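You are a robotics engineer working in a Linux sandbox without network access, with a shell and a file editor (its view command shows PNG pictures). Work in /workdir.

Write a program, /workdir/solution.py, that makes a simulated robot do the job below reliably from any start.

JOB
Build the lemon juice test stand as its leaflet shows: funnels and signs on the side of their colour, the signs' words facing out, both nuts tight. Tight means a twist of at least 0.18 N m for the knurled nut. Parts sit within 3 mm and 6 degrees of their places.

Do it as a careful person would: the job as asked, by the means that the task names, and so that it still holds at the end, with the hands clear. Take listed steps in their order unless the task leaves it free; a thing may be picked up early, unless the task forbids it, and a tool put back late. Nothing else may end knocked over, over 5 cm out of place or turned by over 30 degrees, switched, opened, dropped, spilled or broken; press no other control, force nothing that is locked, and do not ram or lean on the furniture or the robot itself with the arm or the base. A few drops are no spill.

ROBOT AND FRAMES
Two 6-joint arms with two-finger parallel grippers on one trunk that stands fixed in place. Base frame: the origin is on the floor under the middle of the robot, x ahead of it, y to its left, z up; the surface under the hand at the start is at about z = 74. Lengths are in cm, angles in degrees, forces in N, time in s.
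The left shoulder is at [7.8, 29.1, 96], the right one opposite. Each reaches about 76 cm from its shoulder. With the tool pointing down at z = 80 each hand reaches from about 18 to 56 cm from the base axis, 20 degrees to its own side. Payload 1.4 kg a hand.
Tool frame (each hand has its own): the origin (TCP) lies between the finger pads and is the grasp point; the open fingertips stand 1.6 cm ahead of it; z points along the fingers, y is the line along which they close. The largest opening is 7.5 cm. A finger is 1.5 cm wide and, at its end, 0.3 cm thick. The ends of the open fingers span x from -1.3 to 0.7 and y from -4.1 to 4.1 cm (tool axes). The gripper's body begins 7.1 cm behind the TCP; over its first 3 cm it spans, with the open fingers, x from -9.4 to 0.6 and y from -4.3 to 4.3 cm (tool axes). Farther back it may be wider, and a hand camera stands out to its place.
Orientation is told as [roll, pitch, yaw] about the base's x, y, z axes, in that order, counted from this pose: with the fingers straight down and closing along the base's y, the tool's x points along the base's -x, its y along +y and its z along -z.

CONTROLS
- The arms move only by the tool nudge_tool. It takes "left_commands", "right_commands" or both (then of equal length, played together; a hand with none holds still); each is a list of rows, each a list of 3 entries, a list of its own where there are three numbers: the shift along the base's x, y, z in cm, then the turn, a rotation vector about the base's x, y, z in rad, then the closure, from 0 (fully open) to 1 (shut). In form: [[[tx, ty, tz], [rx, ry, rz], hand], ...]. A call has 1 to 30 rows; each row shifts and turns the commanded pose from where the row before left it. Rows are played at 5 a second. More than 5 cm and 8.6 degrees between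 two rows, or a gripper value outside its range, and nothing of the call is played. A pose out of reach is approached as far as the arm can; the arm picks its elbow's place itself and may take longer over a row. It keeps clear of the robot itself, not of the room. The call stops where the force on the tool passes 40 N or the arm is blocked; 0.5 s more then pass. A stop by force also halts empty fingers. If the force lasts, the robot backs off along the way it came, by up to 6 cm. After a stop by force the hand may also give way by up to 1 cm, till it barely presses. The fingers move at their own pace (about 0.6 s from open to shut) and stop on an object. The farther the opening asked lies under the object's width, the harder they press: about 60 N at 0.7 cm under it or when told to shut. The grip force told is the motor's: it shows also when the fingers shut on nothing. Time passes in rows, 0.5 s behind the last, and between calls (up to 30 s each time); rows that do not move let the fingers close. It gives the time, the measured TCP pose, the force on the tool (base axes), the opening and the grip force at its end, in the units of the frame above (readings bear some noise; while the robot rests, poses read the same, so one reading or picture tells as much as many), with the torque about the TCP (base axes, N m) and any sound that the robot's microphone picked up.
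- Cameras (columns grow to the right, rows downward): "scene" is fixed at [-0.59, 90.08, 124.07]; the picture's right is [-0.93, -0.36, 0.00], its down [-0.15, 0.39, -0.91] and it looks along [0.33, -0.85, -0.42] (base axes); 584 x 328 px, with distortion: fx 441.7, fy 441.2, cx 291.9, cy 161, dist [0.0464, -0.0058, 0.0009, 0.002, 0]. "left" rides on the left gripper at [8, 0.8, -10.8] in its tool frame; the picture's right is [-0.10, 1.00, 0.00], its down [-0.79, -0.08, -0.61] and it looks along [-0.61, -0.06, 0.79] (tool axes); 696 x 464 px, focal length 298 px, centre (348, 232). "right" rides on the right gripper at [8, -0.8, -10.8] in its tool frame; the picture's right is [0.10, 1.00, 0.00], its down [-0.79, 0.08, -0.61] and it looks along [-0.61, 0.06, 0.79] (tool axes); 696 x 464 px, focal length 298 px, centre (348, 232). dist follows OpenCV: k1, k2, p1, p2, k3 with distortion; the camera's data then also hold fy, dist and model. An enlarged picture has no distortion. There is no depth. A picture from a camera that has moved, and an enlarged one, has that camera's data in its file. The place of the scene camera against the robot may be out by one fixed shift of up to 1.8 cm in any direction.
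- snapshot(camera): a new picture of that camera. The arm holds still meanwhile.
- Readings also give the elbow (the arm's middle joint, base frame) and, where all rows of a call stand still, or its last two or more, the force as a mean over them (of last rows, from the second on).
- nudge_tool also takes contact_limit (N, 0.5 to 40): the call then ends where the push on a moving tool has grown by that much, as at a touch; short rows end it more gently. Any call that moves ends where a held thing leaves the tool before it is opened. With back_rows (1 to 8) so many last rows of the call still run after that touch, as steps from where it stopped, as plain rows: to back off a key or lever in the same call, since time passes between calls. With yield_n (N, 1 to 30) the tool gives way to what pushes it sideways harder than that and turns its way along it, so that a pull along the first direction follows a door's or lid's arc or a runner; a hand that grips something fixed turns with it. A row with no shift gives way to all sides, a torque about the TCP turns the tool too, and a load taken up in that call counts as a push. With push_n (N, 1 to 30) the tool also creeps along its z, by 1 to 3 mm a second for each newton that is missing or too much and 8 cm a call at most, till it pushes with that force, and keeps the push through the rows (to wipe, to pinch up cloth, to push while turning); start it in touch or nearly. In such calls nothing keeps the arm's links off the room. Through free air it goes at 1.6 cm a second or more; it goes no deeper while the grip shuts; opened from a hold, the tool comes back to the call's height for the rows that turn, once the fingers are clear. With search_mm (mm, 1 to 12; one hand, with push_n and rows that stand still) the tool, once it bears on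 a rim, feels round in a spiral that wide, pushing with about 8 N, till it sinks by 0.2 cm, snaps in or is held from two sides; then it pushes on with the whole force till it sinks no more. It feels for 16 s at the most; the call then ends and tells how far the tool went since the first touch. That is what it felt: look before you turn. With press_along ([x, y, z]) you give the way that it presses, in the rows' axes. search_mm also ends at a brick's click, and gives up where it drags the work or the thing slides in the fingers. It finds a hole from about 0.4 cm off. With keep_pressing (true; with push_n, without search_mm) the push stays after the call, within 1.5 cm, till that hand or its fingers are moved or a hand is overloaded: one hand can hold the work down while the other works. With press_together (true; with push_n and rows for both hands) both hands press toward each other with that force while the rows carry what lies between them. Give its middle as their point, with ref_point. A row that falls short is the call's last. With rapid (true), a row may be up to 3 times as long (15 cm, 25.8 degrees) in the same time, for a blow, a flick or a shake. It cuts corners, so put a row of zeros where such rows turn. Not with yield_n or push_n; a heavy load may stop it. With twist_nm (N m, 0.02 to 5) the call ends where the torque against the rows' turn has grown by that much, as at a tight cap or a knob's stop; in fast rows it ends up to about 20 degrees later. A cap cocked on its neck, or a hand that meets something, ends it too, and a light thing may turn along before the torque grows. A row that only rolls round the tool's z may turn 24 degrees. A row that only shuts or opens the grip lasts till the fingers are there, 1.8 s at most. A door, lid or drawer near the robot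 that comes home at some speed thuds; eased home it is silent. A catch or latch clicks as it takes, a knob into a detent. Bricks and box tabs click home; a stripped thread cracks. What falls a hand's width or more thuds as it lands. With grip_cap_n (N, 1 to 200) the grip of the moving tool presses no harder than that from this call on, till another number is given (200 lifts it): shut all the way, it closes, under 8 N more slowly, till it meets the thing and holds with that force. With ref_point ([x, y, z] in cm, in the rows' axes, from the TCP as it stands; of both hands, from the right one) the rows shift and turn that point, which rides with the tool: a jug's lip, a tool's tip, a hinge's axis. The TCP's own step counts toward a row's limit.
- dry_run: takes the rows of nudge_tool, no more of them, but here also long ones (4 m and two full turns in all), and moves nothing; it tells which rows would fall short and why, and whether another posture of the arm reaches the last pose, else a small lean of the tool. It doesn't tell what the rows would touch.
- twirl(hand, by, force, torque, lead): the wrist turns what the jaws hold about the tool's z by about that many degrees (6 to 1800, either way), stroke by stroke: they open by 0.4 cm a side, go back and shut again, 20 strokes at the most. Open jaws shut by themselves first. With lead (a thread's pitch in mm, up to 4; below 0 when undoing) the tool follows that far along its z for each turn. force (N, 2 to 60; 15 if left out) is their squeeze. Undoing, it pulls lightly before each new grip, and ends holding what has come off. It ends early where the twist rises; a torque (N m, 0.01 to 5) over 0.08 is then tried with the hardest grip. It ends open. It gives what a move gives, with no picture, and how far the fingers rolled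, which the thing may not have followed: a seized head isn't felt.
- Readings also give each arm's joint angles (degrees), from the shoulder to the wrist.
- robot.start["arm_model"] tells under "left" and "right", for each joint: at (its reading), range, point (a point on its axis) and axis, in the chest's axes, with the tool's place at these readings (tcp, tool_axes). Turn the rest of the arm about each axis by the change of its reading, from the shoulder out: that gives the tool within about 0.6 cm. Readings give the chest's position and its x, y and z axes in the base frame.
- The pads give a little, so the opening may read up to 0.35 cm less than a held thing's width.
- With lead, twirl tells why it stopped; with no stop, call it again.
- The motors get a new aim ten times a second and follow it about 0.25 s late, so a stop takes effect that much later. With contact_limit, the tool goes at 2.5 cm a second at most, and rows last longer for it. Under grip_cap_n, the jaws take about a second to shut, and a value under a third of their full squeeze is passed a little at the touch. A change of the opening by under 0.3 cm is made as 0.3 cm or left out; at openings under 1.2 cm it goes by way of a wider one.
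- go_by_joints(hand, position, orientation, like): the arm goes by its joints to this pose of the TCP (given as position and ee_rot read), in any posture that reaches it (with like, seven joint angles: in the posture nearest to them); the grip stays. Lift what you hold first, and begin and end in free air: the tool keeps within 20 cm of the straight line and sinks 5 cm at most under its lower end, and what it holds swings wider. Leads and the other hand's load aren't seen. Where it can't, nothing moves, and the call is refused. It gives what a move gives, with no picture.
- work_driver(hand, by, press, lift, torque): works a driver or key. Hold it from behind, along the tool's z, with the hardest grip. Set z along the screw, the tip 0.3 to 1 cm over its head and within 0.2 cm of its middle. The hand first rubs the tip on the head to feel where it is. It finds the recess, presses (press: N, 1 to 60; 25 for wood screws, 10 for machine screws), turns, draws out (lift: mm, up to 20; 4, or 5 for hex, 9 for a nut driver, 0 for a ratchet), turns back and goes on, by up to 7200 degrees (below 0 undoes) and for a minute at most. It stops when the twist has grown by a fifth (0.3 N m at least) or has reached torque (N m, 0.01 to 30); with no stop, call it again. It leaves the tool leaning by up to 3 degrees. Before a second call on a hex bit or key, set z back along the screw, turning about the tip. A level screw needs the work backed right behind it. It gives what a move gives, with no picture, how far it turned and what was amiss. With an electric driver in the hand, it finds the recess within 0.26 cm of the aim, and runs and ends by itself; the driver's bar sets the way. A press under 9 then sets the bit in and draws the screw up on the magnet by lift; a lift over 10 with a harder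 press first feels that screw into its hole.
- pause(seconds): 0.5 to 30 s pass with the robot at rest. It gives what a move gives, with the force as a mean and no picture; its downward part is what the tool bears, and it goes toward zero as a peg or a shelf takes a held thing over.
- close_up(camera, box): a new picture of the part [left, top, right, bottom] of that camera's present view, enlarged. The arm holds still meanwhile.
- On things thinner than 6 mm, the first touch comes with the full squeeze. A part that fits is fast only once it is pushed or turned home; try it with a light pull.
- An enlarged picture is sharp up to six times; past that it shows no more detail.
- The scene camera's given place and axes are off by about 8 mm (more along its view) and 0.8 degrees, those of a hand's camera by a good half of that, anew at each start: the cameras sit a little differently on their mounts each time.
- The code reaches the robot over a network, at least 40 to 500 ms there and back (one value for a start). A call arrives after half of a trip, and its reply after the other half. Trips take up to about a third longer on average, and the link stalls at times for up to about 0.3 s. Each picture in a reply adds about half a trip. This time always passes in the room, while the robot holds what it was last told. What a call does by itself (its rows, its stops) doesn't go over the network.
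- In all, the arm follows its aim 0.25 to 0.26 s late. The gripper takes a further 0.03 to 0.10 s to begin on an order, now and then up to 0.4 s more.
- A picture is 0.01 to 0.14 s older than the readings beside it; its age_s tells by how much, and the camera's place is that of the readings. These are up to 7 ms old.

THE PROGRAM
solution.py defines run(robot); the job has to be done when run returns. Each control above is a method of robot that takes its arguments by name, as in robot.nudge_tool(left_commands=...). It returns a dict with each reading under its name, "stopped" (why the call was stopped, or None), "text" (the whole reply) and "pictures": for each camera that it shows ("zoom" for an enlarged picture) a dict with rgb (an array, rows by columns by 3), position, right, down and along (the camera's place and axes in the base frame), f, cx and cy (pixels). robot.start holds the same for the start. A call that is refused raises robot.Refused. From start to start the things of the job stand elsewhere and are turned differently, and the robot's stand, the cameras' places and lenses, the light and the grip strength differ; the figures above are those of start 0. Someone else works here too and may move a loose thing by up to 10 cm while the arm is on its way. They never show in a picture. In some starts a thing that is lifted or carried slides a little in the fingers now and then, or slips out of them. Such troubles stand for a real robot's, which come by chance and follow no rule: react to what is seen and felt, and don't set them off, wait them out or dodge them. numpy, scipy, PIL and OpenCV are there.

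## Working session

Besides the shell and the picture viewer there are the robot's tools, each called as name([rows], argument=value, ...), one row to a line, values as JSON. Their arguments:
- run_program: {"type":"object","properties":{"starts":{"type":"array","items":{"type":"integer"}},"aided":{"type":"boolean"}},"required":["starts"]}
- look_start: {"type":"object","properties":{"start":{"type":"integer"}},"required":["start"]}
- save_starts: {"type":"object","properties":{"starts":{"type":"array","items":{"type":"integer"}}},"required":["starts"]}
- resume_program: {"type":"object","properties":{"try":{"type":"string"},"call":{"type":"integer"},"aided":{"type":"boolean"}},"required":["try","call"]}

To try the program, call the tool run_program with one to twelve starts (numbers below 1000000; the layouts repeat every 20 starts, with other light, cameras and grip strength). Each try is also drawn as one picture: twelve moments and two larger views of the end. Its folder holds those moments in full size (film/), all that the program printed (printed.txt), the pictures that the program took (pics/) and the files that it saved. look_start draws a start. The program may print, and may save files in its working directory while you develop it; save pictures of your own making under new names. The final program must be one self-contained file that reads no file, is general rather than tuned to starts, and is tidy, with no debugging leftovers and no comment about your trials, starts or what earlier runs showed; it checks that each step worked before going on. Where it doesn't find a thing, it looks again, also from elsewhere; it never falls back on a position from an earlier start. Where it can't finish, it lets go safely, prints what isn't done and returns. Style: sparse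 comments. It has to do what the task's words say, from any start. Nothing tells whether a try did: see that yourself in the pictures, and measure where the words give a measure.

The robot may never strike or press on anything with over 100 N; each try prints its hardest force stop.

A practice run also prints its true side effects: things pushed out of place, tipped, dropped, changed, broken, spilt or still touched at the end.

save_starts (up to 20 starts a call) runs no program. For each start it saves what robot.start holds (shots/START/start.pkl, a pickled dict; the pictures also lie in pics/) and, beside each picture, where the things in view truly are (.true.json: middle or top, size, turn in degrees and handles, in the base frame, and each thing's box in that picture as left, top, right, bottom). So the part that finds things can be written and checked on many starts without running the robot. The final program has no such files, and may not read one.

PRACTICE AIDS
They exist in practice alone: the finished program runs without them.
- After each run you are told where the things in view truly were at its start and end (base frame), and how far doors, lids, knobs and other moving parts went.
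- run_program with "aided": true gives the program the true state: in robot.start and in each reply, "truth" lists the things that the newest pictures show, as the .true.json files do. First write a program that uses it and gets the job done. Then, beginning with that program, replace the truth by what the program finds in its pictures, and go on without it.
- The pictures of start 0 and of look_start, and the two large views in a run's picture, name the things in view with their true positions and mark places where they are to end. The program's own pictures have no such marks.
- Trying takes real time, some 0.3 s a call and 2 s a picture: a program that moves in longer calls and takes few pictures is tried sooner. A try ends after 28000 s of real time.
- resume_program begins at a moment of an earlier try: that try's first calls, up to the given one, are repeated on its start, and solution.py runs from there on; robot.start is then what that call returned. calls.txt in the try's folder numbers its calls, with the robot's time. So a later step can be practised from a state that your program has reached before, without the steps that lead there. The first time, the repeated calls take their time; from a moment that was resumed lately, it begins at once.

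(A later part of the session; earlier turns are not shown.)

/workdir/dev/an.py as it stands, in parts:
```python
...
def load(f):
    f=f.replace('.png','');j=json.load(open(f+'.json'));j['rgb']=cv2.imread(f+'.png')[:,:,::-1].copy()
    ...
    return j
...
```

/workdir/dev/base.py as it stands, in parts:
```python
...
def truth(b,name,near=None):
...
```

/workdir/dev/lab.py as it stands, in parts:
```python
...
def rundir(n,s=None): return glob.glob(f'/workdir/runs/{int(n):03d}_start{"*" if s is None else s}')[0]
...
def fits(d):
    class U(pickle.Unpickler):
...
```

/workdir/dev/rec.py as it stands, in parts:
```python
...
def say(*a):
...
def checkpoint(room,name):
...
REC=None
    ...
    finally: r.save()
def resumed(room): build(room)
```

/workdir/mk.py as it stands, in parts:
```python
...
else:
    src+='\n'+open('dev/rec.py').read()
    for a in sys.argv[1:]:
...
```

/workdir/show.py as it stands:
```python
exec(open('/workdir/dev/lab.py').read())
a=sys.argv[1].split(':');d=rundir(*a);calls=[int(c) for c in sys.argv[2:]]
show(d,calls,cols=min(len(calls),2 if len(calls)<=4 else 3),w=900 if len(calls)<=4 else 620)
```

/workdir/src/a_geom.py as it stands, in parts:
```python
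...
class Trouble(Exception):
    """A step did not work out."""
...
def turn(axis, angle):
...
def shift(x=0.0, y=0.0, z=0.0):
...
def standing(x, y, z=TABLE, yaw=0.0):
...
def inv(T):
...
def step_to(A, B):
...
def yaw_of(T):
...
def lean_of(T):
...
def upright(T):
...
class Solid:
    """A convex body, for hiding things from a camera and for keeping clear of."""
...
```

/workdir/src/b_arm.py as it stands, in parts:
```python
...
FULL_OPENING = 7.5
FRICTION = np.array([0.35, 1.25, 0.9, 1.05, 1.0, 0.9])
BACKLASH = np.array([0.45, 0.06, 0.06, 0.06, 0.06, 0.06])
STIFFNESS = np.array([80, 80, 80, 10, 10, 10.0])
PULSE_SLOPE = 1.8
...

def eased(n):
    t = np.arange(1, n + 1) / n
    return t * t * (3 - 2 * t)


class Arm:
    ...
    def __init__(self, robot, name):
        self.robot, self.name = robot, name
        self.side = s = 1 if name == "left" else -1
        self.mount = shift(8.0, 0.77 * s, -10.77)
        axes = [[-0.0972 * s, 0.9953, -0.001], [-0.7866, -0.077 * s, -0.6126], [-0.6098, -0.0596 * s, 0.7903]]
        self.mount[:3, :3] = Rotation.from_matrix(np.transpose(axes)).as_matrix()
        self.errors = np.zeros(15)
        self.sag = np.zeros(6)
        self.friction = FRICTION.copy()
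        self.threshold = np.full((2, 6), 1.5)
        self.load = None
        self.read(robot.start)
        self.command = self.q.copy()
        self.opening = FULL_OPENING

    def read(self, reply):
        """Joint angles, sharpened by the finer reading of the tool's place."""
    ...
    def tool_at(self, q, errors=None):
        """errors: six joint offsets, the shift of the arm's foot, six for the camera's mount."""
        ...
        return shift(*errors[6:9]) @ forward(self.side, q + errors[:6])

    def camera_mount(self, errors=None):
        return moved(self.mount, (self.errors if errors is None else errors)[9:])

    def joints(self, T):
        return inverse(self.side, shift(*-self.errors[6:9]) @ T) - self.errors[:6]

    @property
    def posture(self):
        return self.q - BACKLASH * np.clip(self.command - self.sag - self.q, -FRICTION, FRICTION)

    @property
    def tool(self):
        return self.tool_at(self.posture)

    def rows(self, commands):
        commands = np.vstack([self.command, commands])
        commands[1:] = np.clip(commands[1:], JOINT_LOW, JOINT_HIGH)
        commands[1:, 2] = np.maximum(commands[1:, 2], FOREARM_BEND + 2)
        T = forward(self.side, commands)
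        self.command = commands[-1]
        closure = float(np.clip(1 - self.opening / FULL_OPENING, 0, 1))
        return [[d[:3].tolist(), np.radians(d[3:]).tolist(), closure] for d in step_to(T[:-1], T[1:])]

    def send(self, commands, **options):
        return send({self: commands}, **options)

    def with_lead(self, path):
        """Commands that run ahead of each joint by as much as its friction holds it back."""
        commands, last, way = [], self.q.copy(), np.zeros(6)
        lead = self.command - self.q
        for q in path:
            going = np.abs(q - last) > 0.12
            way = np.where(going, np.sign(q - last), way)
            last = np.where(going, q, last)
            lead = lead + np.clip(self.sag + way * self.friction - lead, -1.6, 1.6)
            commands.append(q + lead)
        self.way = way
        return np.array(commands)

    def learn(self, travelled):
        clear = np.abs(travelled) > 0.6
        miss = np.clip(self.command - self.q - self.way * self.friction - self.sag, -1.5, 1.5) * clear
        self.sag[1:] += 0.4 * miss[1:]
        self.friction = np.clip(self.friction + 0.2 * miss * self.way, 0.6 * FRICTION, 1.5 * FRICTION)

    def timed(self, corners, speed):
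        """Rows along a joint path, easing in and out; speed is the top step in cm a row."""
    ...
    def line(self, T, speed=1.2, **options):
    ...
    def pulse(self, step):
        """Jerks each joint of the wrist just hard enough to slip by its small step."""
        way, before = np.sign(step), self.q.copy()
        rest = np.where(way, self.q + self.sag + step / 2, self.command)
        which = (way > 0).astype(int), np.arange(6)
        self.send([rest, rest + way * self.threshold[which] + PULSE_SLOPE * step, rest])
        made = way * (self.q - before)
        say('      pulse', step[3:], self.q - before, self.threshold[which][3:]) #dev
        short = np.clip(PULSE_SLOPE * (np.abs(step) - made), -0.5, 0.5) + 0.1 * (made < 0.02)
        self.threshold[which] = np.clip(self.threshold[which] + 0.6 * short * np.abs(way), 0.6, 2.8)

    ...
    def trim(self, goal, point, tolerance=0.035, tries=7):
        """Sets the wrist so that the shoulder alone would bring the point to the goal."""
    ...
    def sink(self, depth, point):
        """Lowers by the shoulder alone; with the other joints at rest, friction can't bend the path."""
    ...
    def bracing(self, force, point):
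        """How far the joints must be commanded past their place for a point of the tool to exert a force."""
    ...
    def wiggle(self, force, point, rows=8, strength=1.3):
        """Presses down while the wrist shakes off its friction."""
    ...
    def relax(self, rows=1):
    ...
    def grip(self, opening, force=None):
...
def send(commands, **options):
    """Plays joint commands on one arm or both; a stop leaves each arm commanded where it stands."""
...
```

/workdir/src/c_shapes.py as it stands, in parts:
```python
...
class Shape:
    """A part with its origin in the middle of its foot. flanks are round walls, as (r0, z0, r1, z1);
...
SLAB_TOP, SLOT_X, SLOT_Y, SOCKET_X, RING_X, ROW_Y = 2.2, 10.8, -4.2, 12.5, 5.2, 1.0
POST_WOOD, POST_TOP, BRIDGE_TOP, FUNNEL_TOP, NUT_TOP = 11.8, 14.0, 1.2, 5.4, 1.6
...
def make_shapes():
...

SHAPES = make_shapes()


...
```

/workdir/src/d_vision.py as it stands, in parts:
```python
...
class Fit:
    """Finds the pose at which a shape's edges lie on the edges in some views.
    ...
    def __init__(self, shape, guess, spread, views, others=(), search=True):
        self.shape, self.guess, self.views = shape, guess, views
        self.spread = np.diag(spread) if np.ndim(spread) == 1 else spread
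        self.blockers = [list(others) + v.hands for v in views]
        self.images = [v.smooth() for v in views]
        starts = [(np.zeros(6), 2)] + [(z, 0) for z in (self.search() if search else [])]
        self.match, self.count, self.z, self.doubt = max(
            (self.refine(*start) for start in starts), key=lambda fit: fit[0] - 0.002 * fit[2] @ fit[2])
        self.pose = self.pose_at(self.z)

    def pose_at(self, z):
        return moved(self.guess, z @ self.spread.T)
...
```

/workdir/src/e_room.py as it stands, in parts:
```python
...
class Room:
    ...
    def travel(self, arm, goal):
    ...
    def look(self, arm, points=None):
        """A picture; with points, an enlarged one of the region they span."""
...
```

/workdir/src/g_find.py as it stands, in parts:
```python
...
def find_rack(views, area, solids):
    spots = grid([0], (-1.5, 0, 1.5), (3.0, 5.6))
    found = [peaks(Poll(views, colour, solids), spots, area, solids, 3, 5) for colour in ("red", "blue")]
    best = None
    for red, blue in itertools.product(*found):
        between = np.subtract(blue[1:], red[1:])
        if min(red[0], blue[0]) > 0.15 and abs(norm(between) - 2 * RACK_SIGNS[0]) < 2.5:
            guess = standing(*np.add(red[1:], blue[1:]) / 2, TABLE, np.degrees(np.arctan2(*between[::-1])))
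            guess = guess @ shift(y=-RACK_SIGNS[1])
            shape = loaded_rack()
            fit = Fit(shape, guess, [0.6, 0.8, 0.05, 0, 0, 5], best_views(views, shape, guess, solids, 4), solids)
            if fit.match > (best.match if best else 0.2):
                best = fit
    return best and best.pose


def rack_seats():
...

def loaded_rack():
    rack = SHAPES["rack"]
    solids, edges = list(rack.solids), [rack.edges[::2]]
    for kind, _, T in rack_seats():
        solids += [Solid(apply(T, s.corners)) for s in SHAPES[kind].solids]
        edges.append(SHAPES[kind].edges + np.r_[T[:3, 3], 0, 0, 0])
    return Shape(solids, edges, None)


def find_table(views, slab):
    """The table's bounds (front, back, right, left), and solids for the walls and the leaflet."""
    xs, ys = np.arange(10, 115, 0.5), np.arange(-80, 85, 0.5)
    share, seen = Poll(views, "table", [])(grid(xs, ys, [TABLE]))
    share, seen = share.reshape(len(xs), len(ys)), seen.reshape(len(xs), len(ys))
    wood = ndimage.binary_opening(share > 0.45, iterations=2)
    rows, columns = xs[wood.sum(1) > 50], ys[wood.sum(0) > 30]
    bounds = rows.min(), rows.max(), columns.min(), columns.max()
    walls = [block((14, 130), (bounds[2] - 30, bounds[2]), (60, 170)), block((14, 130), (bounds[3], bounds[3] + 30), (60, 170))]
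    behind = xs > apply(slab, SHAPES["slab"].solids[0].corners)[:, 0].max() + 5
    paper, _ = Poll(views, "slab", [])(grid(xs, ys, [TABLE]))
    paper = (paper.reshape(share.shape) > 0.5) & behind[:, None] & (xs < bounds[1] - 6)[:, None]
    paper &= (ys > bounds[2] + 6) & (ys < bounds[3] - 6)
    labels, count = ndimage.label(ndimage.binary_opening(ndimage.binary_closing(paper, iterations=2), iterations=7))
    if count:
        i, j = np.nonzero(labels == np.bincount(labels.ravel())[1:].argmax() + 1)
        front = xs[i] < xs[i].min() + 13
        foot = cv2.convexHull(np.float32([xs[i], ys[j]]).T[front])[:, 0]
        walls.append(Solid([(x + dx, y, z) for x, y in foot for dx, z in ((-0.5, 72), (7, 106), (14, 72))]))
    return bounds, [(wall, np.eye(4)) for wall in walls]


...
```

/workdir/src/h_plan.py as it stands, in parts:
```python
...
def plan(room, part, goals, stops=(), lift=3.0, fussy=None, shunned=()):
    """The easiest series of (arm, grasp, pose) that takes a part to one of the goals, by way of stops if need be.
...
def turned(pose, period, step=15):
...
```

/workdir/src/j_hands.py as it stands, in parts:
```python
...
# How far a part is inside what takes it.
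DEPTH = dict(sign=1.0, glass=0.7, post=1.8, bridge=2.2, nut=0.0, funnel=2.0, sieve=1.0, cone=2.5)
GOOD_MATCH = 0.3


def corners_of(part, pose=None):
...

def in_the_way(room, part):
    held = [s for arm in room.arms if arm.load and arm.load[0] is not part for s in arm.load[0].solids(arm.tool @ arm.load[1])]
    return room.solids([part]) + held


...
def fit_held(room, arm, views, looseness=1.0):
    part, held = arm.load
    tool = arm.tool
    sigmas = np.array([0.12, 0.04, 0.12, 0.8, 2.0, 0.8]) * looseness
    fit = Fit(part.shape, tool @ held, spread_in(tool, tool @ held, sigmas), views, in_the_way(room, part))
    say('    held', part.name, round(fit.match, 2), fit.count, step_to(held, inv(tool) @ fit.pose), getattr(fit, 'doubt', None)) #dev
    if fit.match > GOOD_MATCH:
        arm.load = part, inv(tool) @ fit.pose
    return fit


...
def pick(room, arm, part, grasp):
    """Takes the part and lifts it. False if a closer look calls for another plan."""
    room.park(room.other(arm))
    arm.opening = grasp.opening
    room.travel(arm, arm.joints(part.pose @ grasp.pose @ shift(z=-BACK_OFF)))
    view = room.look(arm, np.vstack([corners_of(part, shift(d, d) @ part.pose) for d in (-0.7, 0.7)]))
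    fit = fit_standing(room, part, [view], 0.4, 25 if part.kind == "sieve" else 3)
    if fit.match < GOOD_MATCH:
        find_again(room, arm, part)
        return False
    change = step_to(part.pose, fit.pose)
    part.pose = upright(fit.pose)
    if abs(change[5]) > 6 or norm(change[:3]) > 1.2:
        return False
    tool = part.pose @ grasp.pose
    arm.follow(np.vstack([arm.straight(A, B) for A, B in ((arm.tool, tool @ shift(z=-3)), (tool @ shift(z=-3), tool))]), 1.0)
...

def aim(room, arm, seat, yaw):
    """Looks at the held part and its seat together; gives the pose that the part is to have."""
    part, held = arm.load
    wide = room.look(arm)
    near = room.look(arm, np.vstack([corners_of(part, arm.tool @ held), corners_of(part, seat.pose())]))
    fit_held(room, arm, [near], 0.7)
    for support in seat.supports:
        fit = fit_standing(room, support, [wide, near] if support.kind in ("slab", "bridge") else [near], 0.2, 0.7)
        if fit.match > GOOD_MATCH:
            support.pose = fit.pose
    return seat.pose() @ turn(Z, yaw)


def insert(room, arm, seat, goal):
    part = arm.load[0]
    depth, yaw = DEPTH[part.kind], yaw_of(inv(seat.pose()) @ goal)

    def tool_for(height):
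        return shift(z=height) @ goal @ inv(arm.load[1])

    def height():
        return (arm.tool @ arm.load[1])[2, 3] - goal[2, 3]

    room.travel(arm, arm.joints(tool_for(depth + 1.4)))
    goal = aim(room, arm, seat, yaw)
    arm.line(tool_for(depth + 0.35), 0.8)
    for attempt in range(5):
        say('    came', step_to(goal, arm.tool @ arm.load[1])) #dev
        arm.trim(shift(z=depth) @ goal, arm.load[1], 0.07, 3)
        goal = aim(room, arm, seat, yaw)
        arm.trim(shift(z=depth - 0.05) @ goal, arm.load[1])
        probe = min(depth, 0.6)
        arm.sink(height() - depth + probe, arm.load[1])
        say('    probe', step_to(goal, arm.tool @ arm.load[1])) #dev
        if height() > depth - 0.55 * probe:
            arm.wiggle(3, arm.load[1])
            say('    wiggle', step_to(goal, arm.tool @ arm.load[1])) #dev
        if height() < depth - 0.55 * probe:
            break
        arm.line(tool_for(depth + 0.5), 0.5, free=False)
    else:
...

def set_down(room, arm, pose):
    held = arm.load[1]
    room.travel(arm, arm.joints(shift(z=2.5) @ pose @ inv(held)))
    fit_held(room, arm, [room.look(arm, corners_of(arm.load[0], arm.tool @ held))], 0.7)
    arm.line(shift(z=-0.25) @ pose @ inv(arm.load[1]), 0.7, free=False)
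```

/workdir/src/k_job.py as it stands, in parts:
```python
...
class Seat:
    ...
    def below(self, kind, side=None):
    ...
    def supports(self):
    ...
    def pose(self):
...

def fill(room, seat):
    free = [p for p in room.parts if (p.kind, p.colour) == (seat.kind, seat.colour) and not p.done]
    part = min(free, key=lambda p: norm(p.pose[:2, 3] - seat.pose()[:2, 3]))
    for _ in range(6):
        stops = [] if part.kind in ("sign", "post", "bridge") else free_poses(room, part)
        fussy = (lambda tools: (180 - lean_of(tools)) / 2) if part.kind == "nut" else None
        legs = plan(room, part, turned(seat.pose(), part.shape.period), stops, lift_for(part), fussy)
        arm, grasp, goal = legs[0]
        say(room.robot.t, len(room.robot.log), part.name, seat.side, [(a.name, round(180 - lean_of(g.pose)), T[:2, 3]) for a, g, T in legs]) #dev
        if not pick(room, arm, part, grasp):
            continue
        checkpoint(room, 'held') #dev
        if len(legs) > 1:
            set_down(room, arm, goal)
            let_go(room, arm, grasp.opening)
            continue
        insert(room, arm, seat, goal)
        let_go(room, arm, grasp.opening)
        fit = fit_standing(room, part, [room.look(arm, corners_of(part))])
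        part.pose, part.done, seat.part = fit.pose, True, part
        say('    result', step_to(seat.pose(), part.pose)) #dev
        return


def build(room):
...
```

```bash
cd /workdir && python3 - <<'E'
import re
p='src/b_arm.py';s=open(p).read()
s=s.replace('''FRICTION = np.array([0.35, 1.25, 0.9, 1.05, 1.0, 0.9])
''','''FRICTION = np.array([0.48, 0.45, 1.0, 1.1, 1.2, 0.95])
''')
s=s.replace('''def eased(n):''','''def loading(q):
    """Friction and sag of each joint as angles; both grow with the weight that it bears."""
    a = np.radians(np.cumsum(q[1:4]))
    wrist = (0.089 + 0.067 * np.cos(np.radians(q[4]))) * np.sin(a[2])
    elbow = wrist + 0.55 * np.sin(a[1] - 0.24)
    shoulder = elbow + 0.9 * np.sin(a[0])
    return FRICTION + [0, 1.25 * abs(shoulder), 0, 4 * abs(wrist), 0, 0], np.array([0, -0.35 * shoulder, -0.3 * elbow, 0, 0, 0])


def eased(n):''')
s=s.replace('''        self.sag = np.zeros(6)
        self.friction = FRICTION.copy()
        self.threshold = np.full((2, 6), 1.5)
''','''        self.gain, self.bias = np.ones(6), np.zeros(6)
        self.threshold = np.full((2, 6), 1.35)
''')
s=s.replace('''    @property
    def posture(self):
        return self.q - BACKLASH * np.clip(self.command - self.sag - self.q, -FRICTION, FRICTION)
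''','''    @property
    def friction(self):
        return self.gain * loading(self.q)[0]

    @property
    def sag(self):
        return self.bias + loading(self.q)[1]

    @property
    def posture(self):
        play = np.array([0.35, 4, 4, 4, 4, 4])
        return self.q - BACKLASH * np.clip(self.command - self.sag - self.q, -play, play)
''')
s=s.replace('''            lead = lead + np.clip(self.sag + way * self.friction - lead, -1.6, 1.6)
''','''            friction, sag = loading(q)
            lead = lead + np.clip(self.bias + sag + way * self.gain * friction - lead, -1.6, 1.6)
''')
s=s.replace('''        miss = np.clip(self.command - self.q - self.way * self.friction - self.sag, -1.5, 1.5) * clear
        self.sag[1:] += 0.4 * miss[1:]
        self.friction = np.clip(self.friction + 0.2 * miss * self.way, 0.6 * FRICTION, 1.5 * FRICTION)
''','''        miss = np.clip(self.command - self.q - self.way * self.friction - self.sag, -0.4, 0.4) * clear
        self.bias[1:] = np.clip(self.bias + 0.15 * miss, -0.4, 0.4)[1:]
        self.gain = np.clip(self.gain + 0.15 * miss * self.way, 0.6, 1.5)
''')
s=s.replace('''rest + way * self.threshold[which] + PULSE_SLOPE''','''rest + way * self.threshold[which] * self.friction + PULSE_SLOPE''')
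s=s.replace('''+ 0.6 * short * np.abs(way), 0.6, 2.8)''','''+ 0.45 * short * np.abs(way), 0.6, 2.4)''')
s=s.replace('''        say('      pulse', step[3:], self.q - before, self.threshold[which][3:]) #dev
''','')
open(p,'w').write(s)
p='src/j_hands.py';s=open(p).read()
s=s.replace('post=1.8, bridge','post=1.6, bridge')
open(p,'w').write(s)
p='dev/rec.py';s=open(p).read()
s=s.replace('''def resumed(room)''','''def truth(*names):
    for l in REC.log[::-1]:
        if l and l[2].get('truth'):
            T=l[2]['truth'];T=T['things'] if isinstance(T,dict) and 'things' in T else T
            say('    TRUE',[{k:v for k,v in t.items() if k not in('box','size','foot_top_z')} for t in T if any(n in t['name'] for n in names)]);return
def resumed(room)''')
open(p,'w').write(s)
E
cat > dev/n1.py <<'E'
def resumed(room):
    for a in room.arms:
        a.gain,a.bias,a.threshold=np.ones(6),np.zeros(6),np.full((2,6),1.35);a.read(room.robot.start) if 'left_position' in room.robot.start else None
    arm=room.arms[0]
    seat=[s for s in room.seats if s.kind=='nut' and s.side==-1][0]
    bridge=seat.supports[0]
    room.look(arm);truth('bridge','post','sign','glass')
    part=min([p for p in room.parts if p.kind=='nut'],key=lambda p:-p.pose[1,3])
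    goal=seat.pose()
    legs=plan(room,part,turned(goal,0),[],2.5,lambda T:(180-lean_of(T))/2+np.abs(yaw_of(T@turn(Y,180))-60)/20)
    arm,grasp,goal=legs[0];say(arm.name,lean_of(grasp.pose),yaw_of(goal@grasp.pose@turn(Y,180)))
    say(pick(room,arm,part,grasp));truth('nut')
    yaw=yaw_of(inv(seat.pose())@goal)
    tool_for=lambda h:shift(z=h)@goal@inv(arm.load[1])
    room.travel(arm,arm.joints(tool_for(2.6)))
    goal=aim(room,arm,seat,yaw);arm.line(tool_for(1.4),.8)
    for k in range(2):
        arm.trim(shift(z=1.0)@goal,arm.load[1],.05,4);goal=aim(room,arm,seat,yaw)
    arm.trim(shift(z=1.0)@goal,arm.load[1]);truth('nut','post')
    checkpoint(room,'above')
    arm.sink((arm.tool@arm.load[1])[2,3]-goal[2,3]-.3,arm.load[1]);say('probe',step_to(goal,arm.tool@arm.load[1]))
    goal=aim(room,arm,seat,yaw);say('seen',step_to(goal,arm.tool@arm.load[1]));truth('nut')
    arm.wiggle(3,arm.load[1]);goal=aim(room,arm,seat,yaw);say('wiggled',step_to(goal,arm.tool@arm.load[1]));truth('nut')
    checkpoint(room,'on')
E
python3 mk.py from=22:406 dev/n1.py
```

```text
runs/022_start0/ck_0406_bridge0.pkl
```

resume_program(try="022_start0", call=406, aided=true)

```text
start 0: the program ran to its end; ended at 738 s after 39 calls; force stops 0; side effects: jt nut0 is still touched; picture: runs/023_start0/film.png
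truly, at the start (base frame, cm): marble slab middle [44.0, 4.0, 75.1], turned -101.0 degrees; funnel bridge middle [30.9, 4.5, 74.6], turned -90.0 degrees; square post middle [52.0, 36.6, 81.4], turned -79.0 degrees; test glass middle [27.8, 44.2, 77.8], turned -43.0 degrees; blue sign middle [47.8, 27.7, 77.7], turned -79.0 degrees; blue funnel middle [66.7, -37.2, 76.7], turned -74.0 degrees; pip sieve middle [36.3, -21.1, 75.6], turned 177.0 degrees; reamer cone middle [21.5, 0.7, 76.7], turned 163.0 degrees; square post middle [53.3, 29.5, 81.4], turned -79.0 degrees; test glass middle [27.2, 35.1, 77.8], turned 159.0 degrees; red sign middle [46.1, 36.3, 77.7], turned -79.0 degrees; red funnel middle [53.4, -21.8, 76.7], turned -118.0 degrees; pip sieve middle [30.1, -34.3, 75.6], turned -23.0 degrees; reamer cone middle [40.6, -33.1, 76.7], turned -130.0 degrees; knurled nut middle [35.6, 23.3, 74.8], turned -103.0 degrees; knurled nut middle [23.8, 7.9, 74.8], turned 1.0 degrees
truly, at the end (base frame, cm): marble slab middle [44.0, 4.0, 75.1], turned -101.0 degrees; funnel bridge middle [45.1, 4.0, 85.0], turned -101.0 degrees; square post middle [53.7, 14.9, 76.6], turned -100.0 degrees; test glass middle [45.9, 8.9, 79.3], turned -114.0 degrees; blue sign middle [42.3, 15.2, 78.5], turned -101.0 degrees; blue funnel middle [66.7, -37.2, 76.7], turned -74.0 degrees; pip sieve middle [36.3, -21.1, 75.6], turned 177.0 degrees; reamer cone middle [21.5, 0.7, 76.7], turned 163.0 degrees; square post middle [42.7, -8.3, 81.6], turned -101.0 degrees; test glass middle [44.0, -1.2, 79.3], turned 157.0 degrees; red sign middle [37.9, -5.9, 77.5], turned -101.0 degrees; red funnel middle [53.4, -21.8, 76.7], turned -118.0 degrees; pip sieve middle [30.1, -34.3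, 75.6], turned -23.0 degrees; reamer cone middle [40.6, -33.1, 76.7], turned -130.0 degrees; knurled nut middle [47.0, 16.9, 89.3], turned -6.0 degrees; knurled nut middle [23.8, 7.9, 74.8], turned 1.0 degrees
```

```bash
cd /workdir && cut -c1-700 runs/023*/say.txt
```

```text
    TRUE [{'name': 'funnel bridge', 'centre': [45.1, 4.0, 85.0], 'yaw': -101.0, 'tilt': 10}, {'name': 'square post', 'centre': [53.7, 14.9, 76.6], 'yaw': -100.0, 'tilt': 110}, {'name': 'test glass', 'centre': [45.9, 8.9, 79.3], 'yaw': -114.0, 'tilt': 0}, {'name': 'blue sign', 'centre': [42.3, 15.2, 78.5], 'yaw': -100.0, 'tilt': 0}, {'name': 'square post', 'centre': [42.7, -8.3, 81.6], 'yaw': -101.0, 'tilt': 2}, {'name': 'test glass', 'centre': [44.0, -1.2, 79.3], 'yaw': 157.0, 'tilt': 0}, {'name': 'red sign', 'centre': [37.9, -5.9, 77.5], 'yaw': -101.0, 'tilt': 0}]
left 180.0 64.4135049046928
    see nut 0.72 84 [ 0.34 -0.19 -0.34  0.24  0.17  0.  ] [0.03 0.02 0.05 0.33 0.33 0.  ]
    came [-0.2  -0.17 -0.2   0.24 -0.08 -0.57]
     trim 1 [-0.17 -0.04 -0.19  1.41 -0.35 -0.93]
    sank [ 0.02 -0.04  0.11  1.19 -0.85 -0.8 ]
    width 2.4
    held nut 0.81 58 [ 0.01 -0.01  0.1   0.09 -0.87  0.01] [0.03 0.03 0.05 0.59 0.52 0.8 ]
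    held nut 0.74 58 [0.01 0.   0.   0.03 0.04 0.  ] [0.04 0.03 0.05 0.48 0.57 0.48]
True
    TRUE [{'name': 'knurled nut', 'centre': [35.9, 23.5, 77.2], 'yaw': -99.0, 'tilt': 0}, {'name': 'knurled nut', 'centre': [23.8, 7.9, 74.8], 'yaw': 1.0, 'tilt': 0}]
    held nut 0.78 57 [-0.   -0.    0.01 -0.02  0.02 -0.  ] [0.03 0.04 0.05 0.59 0.51 0.56]
    see bridge 0.3 73 [-0.01  0.24  0.04 -0.49 -0.01 -0.44] [0.03 0.04 0.08 0.34 0.37 0.21]
     trim 0 [-0.09 -0.03 -0.44 -0.11  0.1  -0.15]
    held nut 0.81 57 [ 0.    0.   -0.   -0.01  0.05 -0.  ] [0.02 0.03 0.04 0.53 0.47 0.56]
    see bridge 0.34 57 [ 0.02 -0.01  0.    0.01  0.05 -0.19] [0.04 0.04 0.08 0.33 0.38 0.22]
     trim 3 [-0.13 -0.02 -0.56  0.17  0.32  0.18]
    held nut 0.78 57 [-0.02  0.    0.01 -0.01 -0.24  0.  ] [0.03 0.04 0.05 0.57 0.51 0.56]
    see bridge 0.35 59 [ 0.06 -0.18 -0.06 -0.16 -0.03 -0.07] [0.04 0.04 0.08 0.33 0.37 0.23]
     trim 6 [-0.09  0.01 -0.84  0.87  0.42  0.05]
    TRUE [{'name': 'square post', 'centre': [53.7, 14.9, 76.6], 'yaw': -100.0, 'tilt': 110}, {'name': 'square post', 'centre': [42.7, -8.3, 81.6], 'yaw': -101.0, 'tilt': 2}, {'name': 'knurled nut', 'centre': [47.7, 16.5, 91.7], 'yaw': -6.0, 'tilt': 2}, {'name': 'knurled nut', 'centre': [23.8, 7.9, 74.8], 'yaw': 1.0, 'tilt': 0}]
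CK 439 above 731.8 264
probe [-0.06  0.03  0.66 -0.57  1.11 -0.07]
    held nut 0.77 57 [-0.   -0.    0.    0.03  0.    0.  ] [0.03 0.04 0.05 0.6  0.51 0.56]
    see bridge 0.36 57 [ 0.04 -0.08 -0.06 -0.06  0.04 -0.03] [0.04 0.03 0.07 0.32 0.38 0.23]
seen [-0.11  0.1   0.73 -0.58  1.08 -0.05]
    TRUE [{'name': 'knurled nut', 'centre': [47.6, 16.6, 90.6], 'yaw': -6.0, 'tilt': 1}, {'name': 'knurled nut', 'centre': [23.8, 7.9, 74.8], 'yaw': 1.0, 'tilt': 0}]
    held nut 0.94 45 [ 0.01 -0.   -0.01  0.08  0.19  0.  ] [0.03 0.05 0.06 0.68 0.54 0.56]
    see bridge 0.34 58 [-0.03  0.02  0.02  0.17  0.02  0.06] [0.04 0.03 0.07 0.34 0.37 0.21]
wiggled [-0.66  0.33 -0.6   0.12  3.18 -0.26]
    TRUE [{'name': 'knurled nut', 'centre': [47.0, 16.9, 89.3], 'yaw': -6.0, 'tilt': 3}, {'name': 'knurled nut', 'centre': [23.8, 7.9, 74.8], 'yaw': 1.0, 'tilt': 0}]
CK 445 on 736.8 269
```

```bash
cd /workdir && python3 - <<'E'
p='src/c_shapes.py';s=open(p).read()
s=s.replace('''SHAPES = make_shapes()
''','''def joined(*placed):
    """One shape out of several, given as (kind, offset)."""
    solids = [Solid(s.corners + offset) for kind, offset in placed for s in SHAPES[kind].solids]
    return Shape(solids, [SHAPES[kind].edges + np.r_[offset, 0, 0, 0] for kind, offset in placed], None, period=360)


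SHAPES = make_shapes()
SHAPES["frame"] = joined(("slab", np.zeros(3)), *(("post", np.array([s * SOCKET_X, ROW_Y, SLAB_TOP - 1.6])) for s in (-1, 1)))
''')
open(p,'w').write(s)
p='src/g_find.py';s=open(p).read()
a=s.index('def loaded_rack');b=s.index('def find_table')
s=s[:a]+s[b:]
s=s.replace('shape = loaded_rack()','shape = joined(("rack", np.zeros(3)), *((kind, T[:3, 3]) for kind, _, T in rack_seats()))')
open(p,'w').write(s)

p='src/j_hands.py';s=open(p).read()
a=s.index('def aim(');b=s.index('def set_down')
s=s[:a]+'''def aim(room, arm, seat, yaw):
    """Looks at the held part and its seat together; gives the pose that the part is to have."""
    part, held = arm.load
    support = seat.support
    views = [room.look(arm)] if support.kind in ("slab", "bridge") else []
    if part.kind != "bridge":
        views.append(room.look(arm, np.vstack([corners_of(part, arm.tool @ held), corners_of(part, seat.pose())])))
    fit_held(room, arm, views[-1:], 0.7)
    posts = [seat.below("post", s) for s in (-1, 1)] if part.kind == "bridge" else []
    fit = Fit(SHAPES["frame"] if posts else support.shape, upright(support.pose), [0.25, 0.25, 0.2, 0.6, 0.6, 0.7], views,
              in_the_way(room, support, *posts))
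    say('    base', support.name, round(fit.match, 2), fit.count, step_to(support.pose, fit.pose), fit.doubt) #dev
    if fit.good:
        support.pose = fit.pose
    return seat.pose() @ turn(Z, yaw)


def insert(room, arm, seat, goal):
    part = arm.load[0]
    depth, yaw = DEPTH[part.kind], yaw_of(inv(seat.pose()) @ goal)

    def tool_for(height):
        return shift(z=height) @ goal @ inv(arm.load[1])

    def height():
        return (arm.tool @ arm.load[1])[2, 3] - goal[2, 3]

    room.travel(arm, arm.joints(tool_for(depth + 1.4)))
    goal = aim(room, arm, seat, yaw)
    for attempt in range(8):
        arm.line(tool_for(depth + 0.35), 0.8, free=not attempt)
        say('    came', step_to(goal, arm.tool @ arm.load[1])) #dev
        arm.trim(shift(z=depth) @ goal, arm.load[1], 0.07, 3)
        goal = aim(room, arm, seat, yaw)
        arm.trim(shift(z=depth - 0.05) @ goal, arm.load[1])
        arm.sink(height() - depth + 0.6, arm.load[1])
        say('    probe', depth, step_to(goal, arm.tool @ arm.load[1])) #dev
        if height() > depth - 0.4:
            arm.wiggle(2.5, arm.load[1])
            say('    wiggle', step_to(goal, arm.tool @ arm.load[1])) #dev
        if height() < depth - 0.4:
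            arm.line(shift(z=-height() - 0.2) @ arm.tool, 0.6, free=False)
            say('    down', step_to(goal, arm.tool @ arm.load[1])) #dev
            arm.wiggle(3, arm.load[1])
        goal = aim(room, arm, seat, yaw)
        say('    seen', step_to(goal, arm.tool @ arm.load[1])) #dev
        truth(part.kind) #dev
        if height() < 0.3 or part.kind == "nut":
            return
        arm.line(shift(z=depth + 0.8 - height()) @ arm.tool, 0.5, free=False)
    raise Trouble(f"the {part.name} does not go in")


'''+s[b:]
s=s.replace('''def in_the_way(room, part):
    held = [s for arm in room.arms if arm.load and arm.load[0] is not part for s in arm.load[0].solids(arm.tool @ arm.load[1])]
    return room.solids([part]) + held''','''def in_the_way(room, *parts):
    held = [s for arm in room.arms if arm.load and arm.load[0] not in parts for s in arm.load[0].solids(arm.tool @ arm.load[1])]
    return room.solids(parts) + held''')
s=s.replace('if fit.match > GOOD_MATCH:','if fit.good:').replace('if fit.match < GOOD_MATCH:','if not fit.good:').replace('GOOD_MATCH = 0.3\n','')
s=s.replace('nut=0.0','nut=1.0')
open(p,'w').write(s)
p='src/d_vision.py';s=open(p).read()
s=s.replace('''        self.pose = self.pose_at(self.z)
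''','''        self.pose = self.pose_at(self.z)
        self.good = self.match > 0.4 and self.count > 15
''')
open(p,'w').write(s)

p='src/k_job.py';s=open(p).read()
a=s.index('    @property\n    def supports');b=s.index('def fill')
s=s[:a]+'''    @property
    def support(self):
        if self.kind in ("nut", "funnel"):
            return self.below("bridge")
        if self.kind in ("sieve", "cone"):
            return self.below("funnel" if self.kind == "sieve" else "sieve", self.side)
        return self.room.parts[0]

    def pose(self):
        slab, T, s = self.room.parts[0].pose, self.support.pose, self.side
        if self.kind in ("nut", "funnel"):
            T = T @ turn(Z, 180 * (abs(yaw_of(inv(slab) @ T)) > 90))
        x, y, rim = dict(
            sign=(SLOT_X, SLOT_Y, SLAB_TOP), glass=(RING_X, ROW_Y, SLAB_TOP), post=(SOCKET_X, ROW_Y, SLAB_TOP),
            bridge=(0, ROW_Y, SLAB_TOP - DEPTH["post"] + POST_TOP), nut=(SOCKET_X, 0, POST_TOP - POST_WOOD),
            funnel=(RING_X, 0, BRIDGE_TOP), sieve=(0, 0, FUNNEL_TOP), cone=(0, 0, 3.2))[self.kind]
        T = T @ shift(s * x, y, rim - DEPTH[self.kind])
        return standing(*T[:3, 3], yaw_of(slab)) if self.kind == "sieve" else T


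'''+s[b:]
open(p,'w').write(s)
p='dev/rec.py';s=open(p).read()
s=s.replace('''    for l in REC.log[::-1]:
        if l and l[2].get('truth'):''','''    for l in REC.log[:-6:-1]:
        if l and l[2].get('truth'):''')
s=s.replace('''[{k:v for k,v in t.items() if k not in('box','size','foot_top_z')} for t in T''','''[tuple(v for k,v in t.items() if k not in('box','size','foot_top_z')) for t in T''')
s=s.replace('''def resumed(room): build(room)''','''def fresh(room):
    for a in room.arms:
        if not hasattr(a,'gain'): a.gain,a.bias,a.threshold=np.ones(6),np.zeros(6),np.full((2,6),1.35)
def resumed(room): fresh(room);build(room)''')
open(p,'w').write(s)
E
cat > dev/n1.py <<'E'
def resumed(room):
    fresh(room)
    for seat in room.seats:
        if seat.kind in('post','bridge'): fill(room,seat)
    checkpoint(room,'bridge')
    seat=[s for s in room.seats if s.kind=='nut' and s.side==-1][0]
    part=min([p for p in room.parts if p.kind=='nut'],key=lambda p:-p.pose[1,3])
    legs=plan(room,part,turned(seat.pose(),0),[],2.5,lambda T:(180-lean_of(T))/2+np.abs(yaw_of(T@turn(Y,180))-70)/20)
    arm,grasp,goal=legs[0];say(arm.name,lean_of(grasp.pose),yaw_of(goal@grasp.pose@turn(Y,180)))
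    say(pick(room,arm,part,grasp))
    insert(room,arm,seat,goal)
    checkpoint(room,'on')
    axis=upright(arm.tool@arm.load[1])
    def stroke(angle,press,**k):
        T0=arm.tool_at(arm.q);A=standing(*axis[:2,3],0)
        path=arm.joints(A@turn(Z,np.linspace(0,angle,int(abs(angle)/5)+2)[1:])@inv(A)@T0)
        path=arm.timed(path,3)
        C=arm.with_lead(path)
        if press: C=C+arm.bracing(np.array([0,0,-press]),np.eye(4))
        r=arm.send(C,**k)
        say('stroke',angle,step_to(T0,arm.tool_at(arm.q)),arm.command-arm.q,r['left_torque'],r['left_contact_force'])
        return step_to(T0,arm.tool_at(arm.q))[5]
    def see(): room.look(arm,corners_of(part,axis));truth('nut','bridge')
    for k in range(3): stroke(-50,2);see()
    for rep in range(12):
        arm.relax();arm.grip(3.6);see();stroke(150,0);arm.grip(0,15)
        made=stroke(-75,1)+stroke(-75,1);see()
        if made>-140: break
    arm.relax();arm.grip(3.6);see()
E
python3 mk.py from=19:49 dev/n1.py
```

```text
runs/019_start0/ck_0049_survey.pkl
```

resume_program(try="019_start0", call=49, aided=true)

```text
start 0: the program ran to its end; ended at 280 s after 95 calls; force stops 0; side effects: none; picture: runs/024_start0/film.png
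truly, at the start (base frame, cm): marble slab middle [44.0, 4.0, 75.1], turned -101.0 degrees; funnel bridge middle [30.9, 4.5, 74.6], turned -90.0 degrees; square post middle [52.0, 36.6, 81.4], turned -79.0 degrees; test glass middle [27.8, 44.2, 77.8], turned -43.0 degrees; blue sign middle [47.8, 27.7, 77.7], turned -79.0 degrees; blue funnel middle [66.7, -37.2, 76.7], turned -74.0 degrees; pip sieve middle [36.3, -21.1, 75.6], turned 177.0 degrees; reamer cone middle [21.5, 0.7, 76.7], turned 163.0 degrees; square post middle [53.3, 29.5, 81.4], turned -79.0 degrees; test glass middle [27.2, 35.1, 77.8], turned 159.0 degrees; red sign middle [46.1, 36.3, 77.7], turned -79.0 degrees; red funnel middle [53.4, -21.8, 76.7], turned -118.0 degrees; pip sieve middle [30.1, -34.3, 75.6], turned -23.0 degrees; reamer cone middle [40.6, -33.1, 76.7], turned -130.0 degrees; knurled nut middle [35.6, 23.3, 74.8], turned -103.0 degrees; knurled nut middle [23.8, 7.9, 74.8], turned 1.0 degrees
truly, at the end (base frame, cm): marble slab middle [44.0, 4.0, 75.1], turned -101.0 degrees; funnel bridge middle [31.3, -1.4, 74.6], turned -90.0 degrees; square post middle [47.3, 16.0, 81.6], turned -101.0 degrees; test glass middle [27.8, 44.2, 77.8], turned -43.0 degrees; blue sign middle [47.8, 27.7, 77.7], turned -79.0 degrees; blue funnel middle [66.7, -37.2, 76.7], turned -74.0 degrees; pip sieve middle [36.3, -21.1, 75.6], turned 177.0 degrees; reamer cone middle [21.5, 0.7, 76.7], turned 163.0 degrees; square post middle [42.7, -8.5, 81.6], turned -102.0 degrees; test glass middle [27.2, 35.1, 77.8], turned 159.0 degrees; red sign middle [46.1, 36.3, 77.7], turned -79.0 degrees; red funnel middle [53.4, -21.8, 76.7], turned -118.0 degrees; pip sieve middle [30.1, -34.3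, 75.6], turned -23.0 degrees; reamer cone middle [40.6, -33.1, 76.7], turned -130.0 degrees; knurled nut middle [35.6, 23.3, 74.8], turned -103.0 degrees; knurled nut middle [23.8, 7.9, 74.8], turned 1.0 degrees
py", line 1696, in resumed
    if seat.kind in('post','bridge'): fill(room,seat)
                                      ~~~~^^^^^^^^^^^
  File "solution.py", line 1593, in fill
    insert(room, arm, seat, goal)
    ~~~~~~^^^^^^^^^^^^^^^^^^^^^^^
  File "solution.py", line 1513, in insert
    room.travel(arm, arm.joints(tool_for(depth + 1.4)))
    ~~~~~~~~~~~^^^^^^^^^^^^^^^^^^^^^^^^^^^^^^^^^^^^^^^^
  File "solution.py", line 839, in travel
    raise Trouble(reply["stopped"])
<run_path>.Trouble: stopped in row 6 (left hand): the held thing left the tool; the commanded pose is now the measured one
```

```bash
cd /workdir && grep -v 'held\|trim' runs/024*/say.txt | cut -c1-220
```

```text
0 50 post 1 [('left', 21, [41.46, -8.31]))]
    see post 0.86 53 [ 0.33  0.03  0.01  0.15  0.17 -0.43] [0.1  0.03 0.05 0.14 0.36 0.78]
    came [ 0.02  0.13  0.02 -0.07 -0.13  0.1 ]
    width 1.74
    base slab 0.92 254 [ 0.07 -0.34  0.39 -0.79  0.26 -0.11] [0.01 0.01 0.02 0.1  0.15 0.08]
    came [0.17 0.08 1.94 0.28 0.04 0.41]
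    base slab 0.93 223 [ 0.05  0.07 -0.    0.07  0.02  0.05] [0.02 0.01 0.02 0.11 0.16 0.1 ]
    probe 1.6 [-0.02 -0.09  1.41  0.35  0.56  0.23]
    wiggle [-0.   -0.15  0.77  0.65  0.62  0.21]
    down [ 0.04 -0.18 -0.02  0.83  0.73  0.29]
    base slab 0.92 226 [-0.04 -0.21 -0.02 -0.29 -0.03 -0.2 ] [0.02 0.01 0.02 0.1  0.14 0.09]
    seen [ 0.18 -0.04 -0.1   0.96  0.54  0.41]
    TRUE [('square post', [52.0, 36.6, 81.4], -79.0, 0), ('square post', [42.7, -8.6, 81.6], -101.0, 1)]
    see post 0.45 55 [-0.26  0.24 -0.25 -0.43 -0.14  0.95] [0.12 0.04 0.08 0.18 0.38 0.86]
    result [-0.14  0.28  0.31  0.58 -0.38  1.36]
179.8 86 post -1 [('left', 7, [46.08, 15.8 ]))]
    see post 0.85 55 [ 0.46  0.02  0.12  0.08  0.16 -0.21] [0.08 0.03 0.06 0.12 0.36 0.66]
    came [-0.08  0.16 -0.12 -0.1   0.18 -0.05]
    sank [-0.06 -0.02 -0.03 -0.85  0.06 -0.12]
    width 1.74
    base slab 0.93 310 [-0.03  0.25 -0.12  0.62  0.02  0.02] [0.01 0.01 0.02 0.1  0.17 0.05]
    came [ 0.1  -0.11  1.94 -0.19  0.04  0.32]
    base slab 0.93 302 [ 0.11  0.16 -0.04  0.06 -0.03  0.18] [0.01 0.01 0.02 0.09 0.17 0.05]
    probe 1.6 [-0.11  0.02  1.33  0.69  0.47  0.09]
    wiggle [-0.06  0.01  1.34  0.64  0.43  0.13]
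    base slab 0.93 287 [-0.06 -0.18  0.   -0.04 -0.   -0.24] [0.01 0.01 0.02 0.1  0.17 0.05]
    seen [-0.1   0.22  1.34  0.8   0.75  0.33]
    TRUE [('square post', [47.2, 16.2, 83.2], -101.0, 1), ('square post', [42.7, -8.5, 81.6], -102.0, 0)]
    came [ 0.05 -0.07  1.85  0.01 -0.03  0.32]
    base slab 0.93 293 [-0.05  0.01  0.03  0.03 -0.01 -0.02] [0.01 0.01 0.02 0.1  0.17 0.06]
    probe 1.6 [ 0.   -0.14  1.24  0.19  0.1  -0.1 ]
    wiggle [ 0.16 -0.02  0.45  0.34  0.29  0.16]
    down [ 0.15 -0.09 -0.24  0.35  0.34  0.07]
    base slab 0.92 286 [ 0.03 -0.04 -0.08  0.01 -0.09 -0.04] [0.01 0.01 0.01 0.09 0.16 0.05]
    seen [ 0.08 -0.03 -0.25  0.62  0.52  0.09]
    TRUE [('square post', [47.3, 16.0, 81.6], -101.0, 0), ('square post', [42.7, -8.5, 81.6], -102.0, 0)]
    see post 0.87 55 [ 0.04  0.1   0.06 -0.31  0.09 -0.14] [0.07 0.02 0.06 0.11 0.35 0.58]
    result [ 0.07  0.11 -0.14  0.01 -0.04  0.03]
253.6 134 bridge 0 [('left', 7, [43.82,  3.77]))]
    see bridge 0.44 120 [ 0.09  0.35  0.11 -0.34  0.    0.82] [0.01 0.03 0.04 0.21 0.39 0.1 ]
    came [ 0.09  0.08  0.06 -0.14 -0.06 -0.14]
    width 5.57
Traceback (most recent call last):
  File "solution.py", line 1677, in run
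    if STATE: resumed(loads(zlib.decompress(base64.b64decode(STATE[1])),r))
              ~~~~~~~^^^^^^^^^^^^^^^^^^^^^^^^^^^^^^^^^^^^^^^^^^^^^^^^^^^^^^
  File "solution.py", line 1696, in resumed
    if seat.kind in('post','bridge'): fill(room,seat)
                                      ~~~~^^^^^^^^^^^
  File "solution.py", line 1593, in fill
    insert(room, arm, seat, goal)
    ~~~~~~^^^^^^^^^^^^^^^^^^^^^^^
  File "solution.py", line 1513, in insert
    room.travel(arm, arm.joints(tool_for(depth + 1.4)))
    ~~~~~~~~~~~^^^^^^^^^^^^^^^^^^^^^^^^^^^^^^^^^^^^^^^^
  File "solution.py", line 839, in travel
    raise Trouble(reply["stopped"])
```

```bash
cd /workdir && python3 - <<'E'
exec(open('/workdir/dev/lab.py').read())
d=rundir(24)
for F in fits(d): print(F['kind'],[v['call'] for v in F['views']],round(F['match'],2),end=' | ')
E
```

```text
post [52] 0.86 | post [56] 0.75 | post [58] 0.84 | post [62] 0.81 | slab [61, 62] 0.92 | post [67] 0.78 | slab [66, 67] 0.93 | post [81] 0.83 | slab [80, 81] 0.92 | post [85] 0.45 | post [88] 0.85 | post [94] 0.94 | post [96] 0.94 | post [99] 0.9 | slab [98, 99] 0.93 | post [103] 0.91 | slab [102, 103] 0.93 | post [110] 0.96 | slab [109, 110] 0.93 | post [115] 0.94 | slab [114, 115] 0.93 | post [129] 0.95 | slab [128, 129] 0.92 | post [133] 0.87 | bridge [136] 0.44 | bridge [141] 0.49 | bridge [143] 0.48 | 
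```

```bash
cd /workdir && python3 show.py 24 88 96 103 85 136 143
```

```text
(no output)
```

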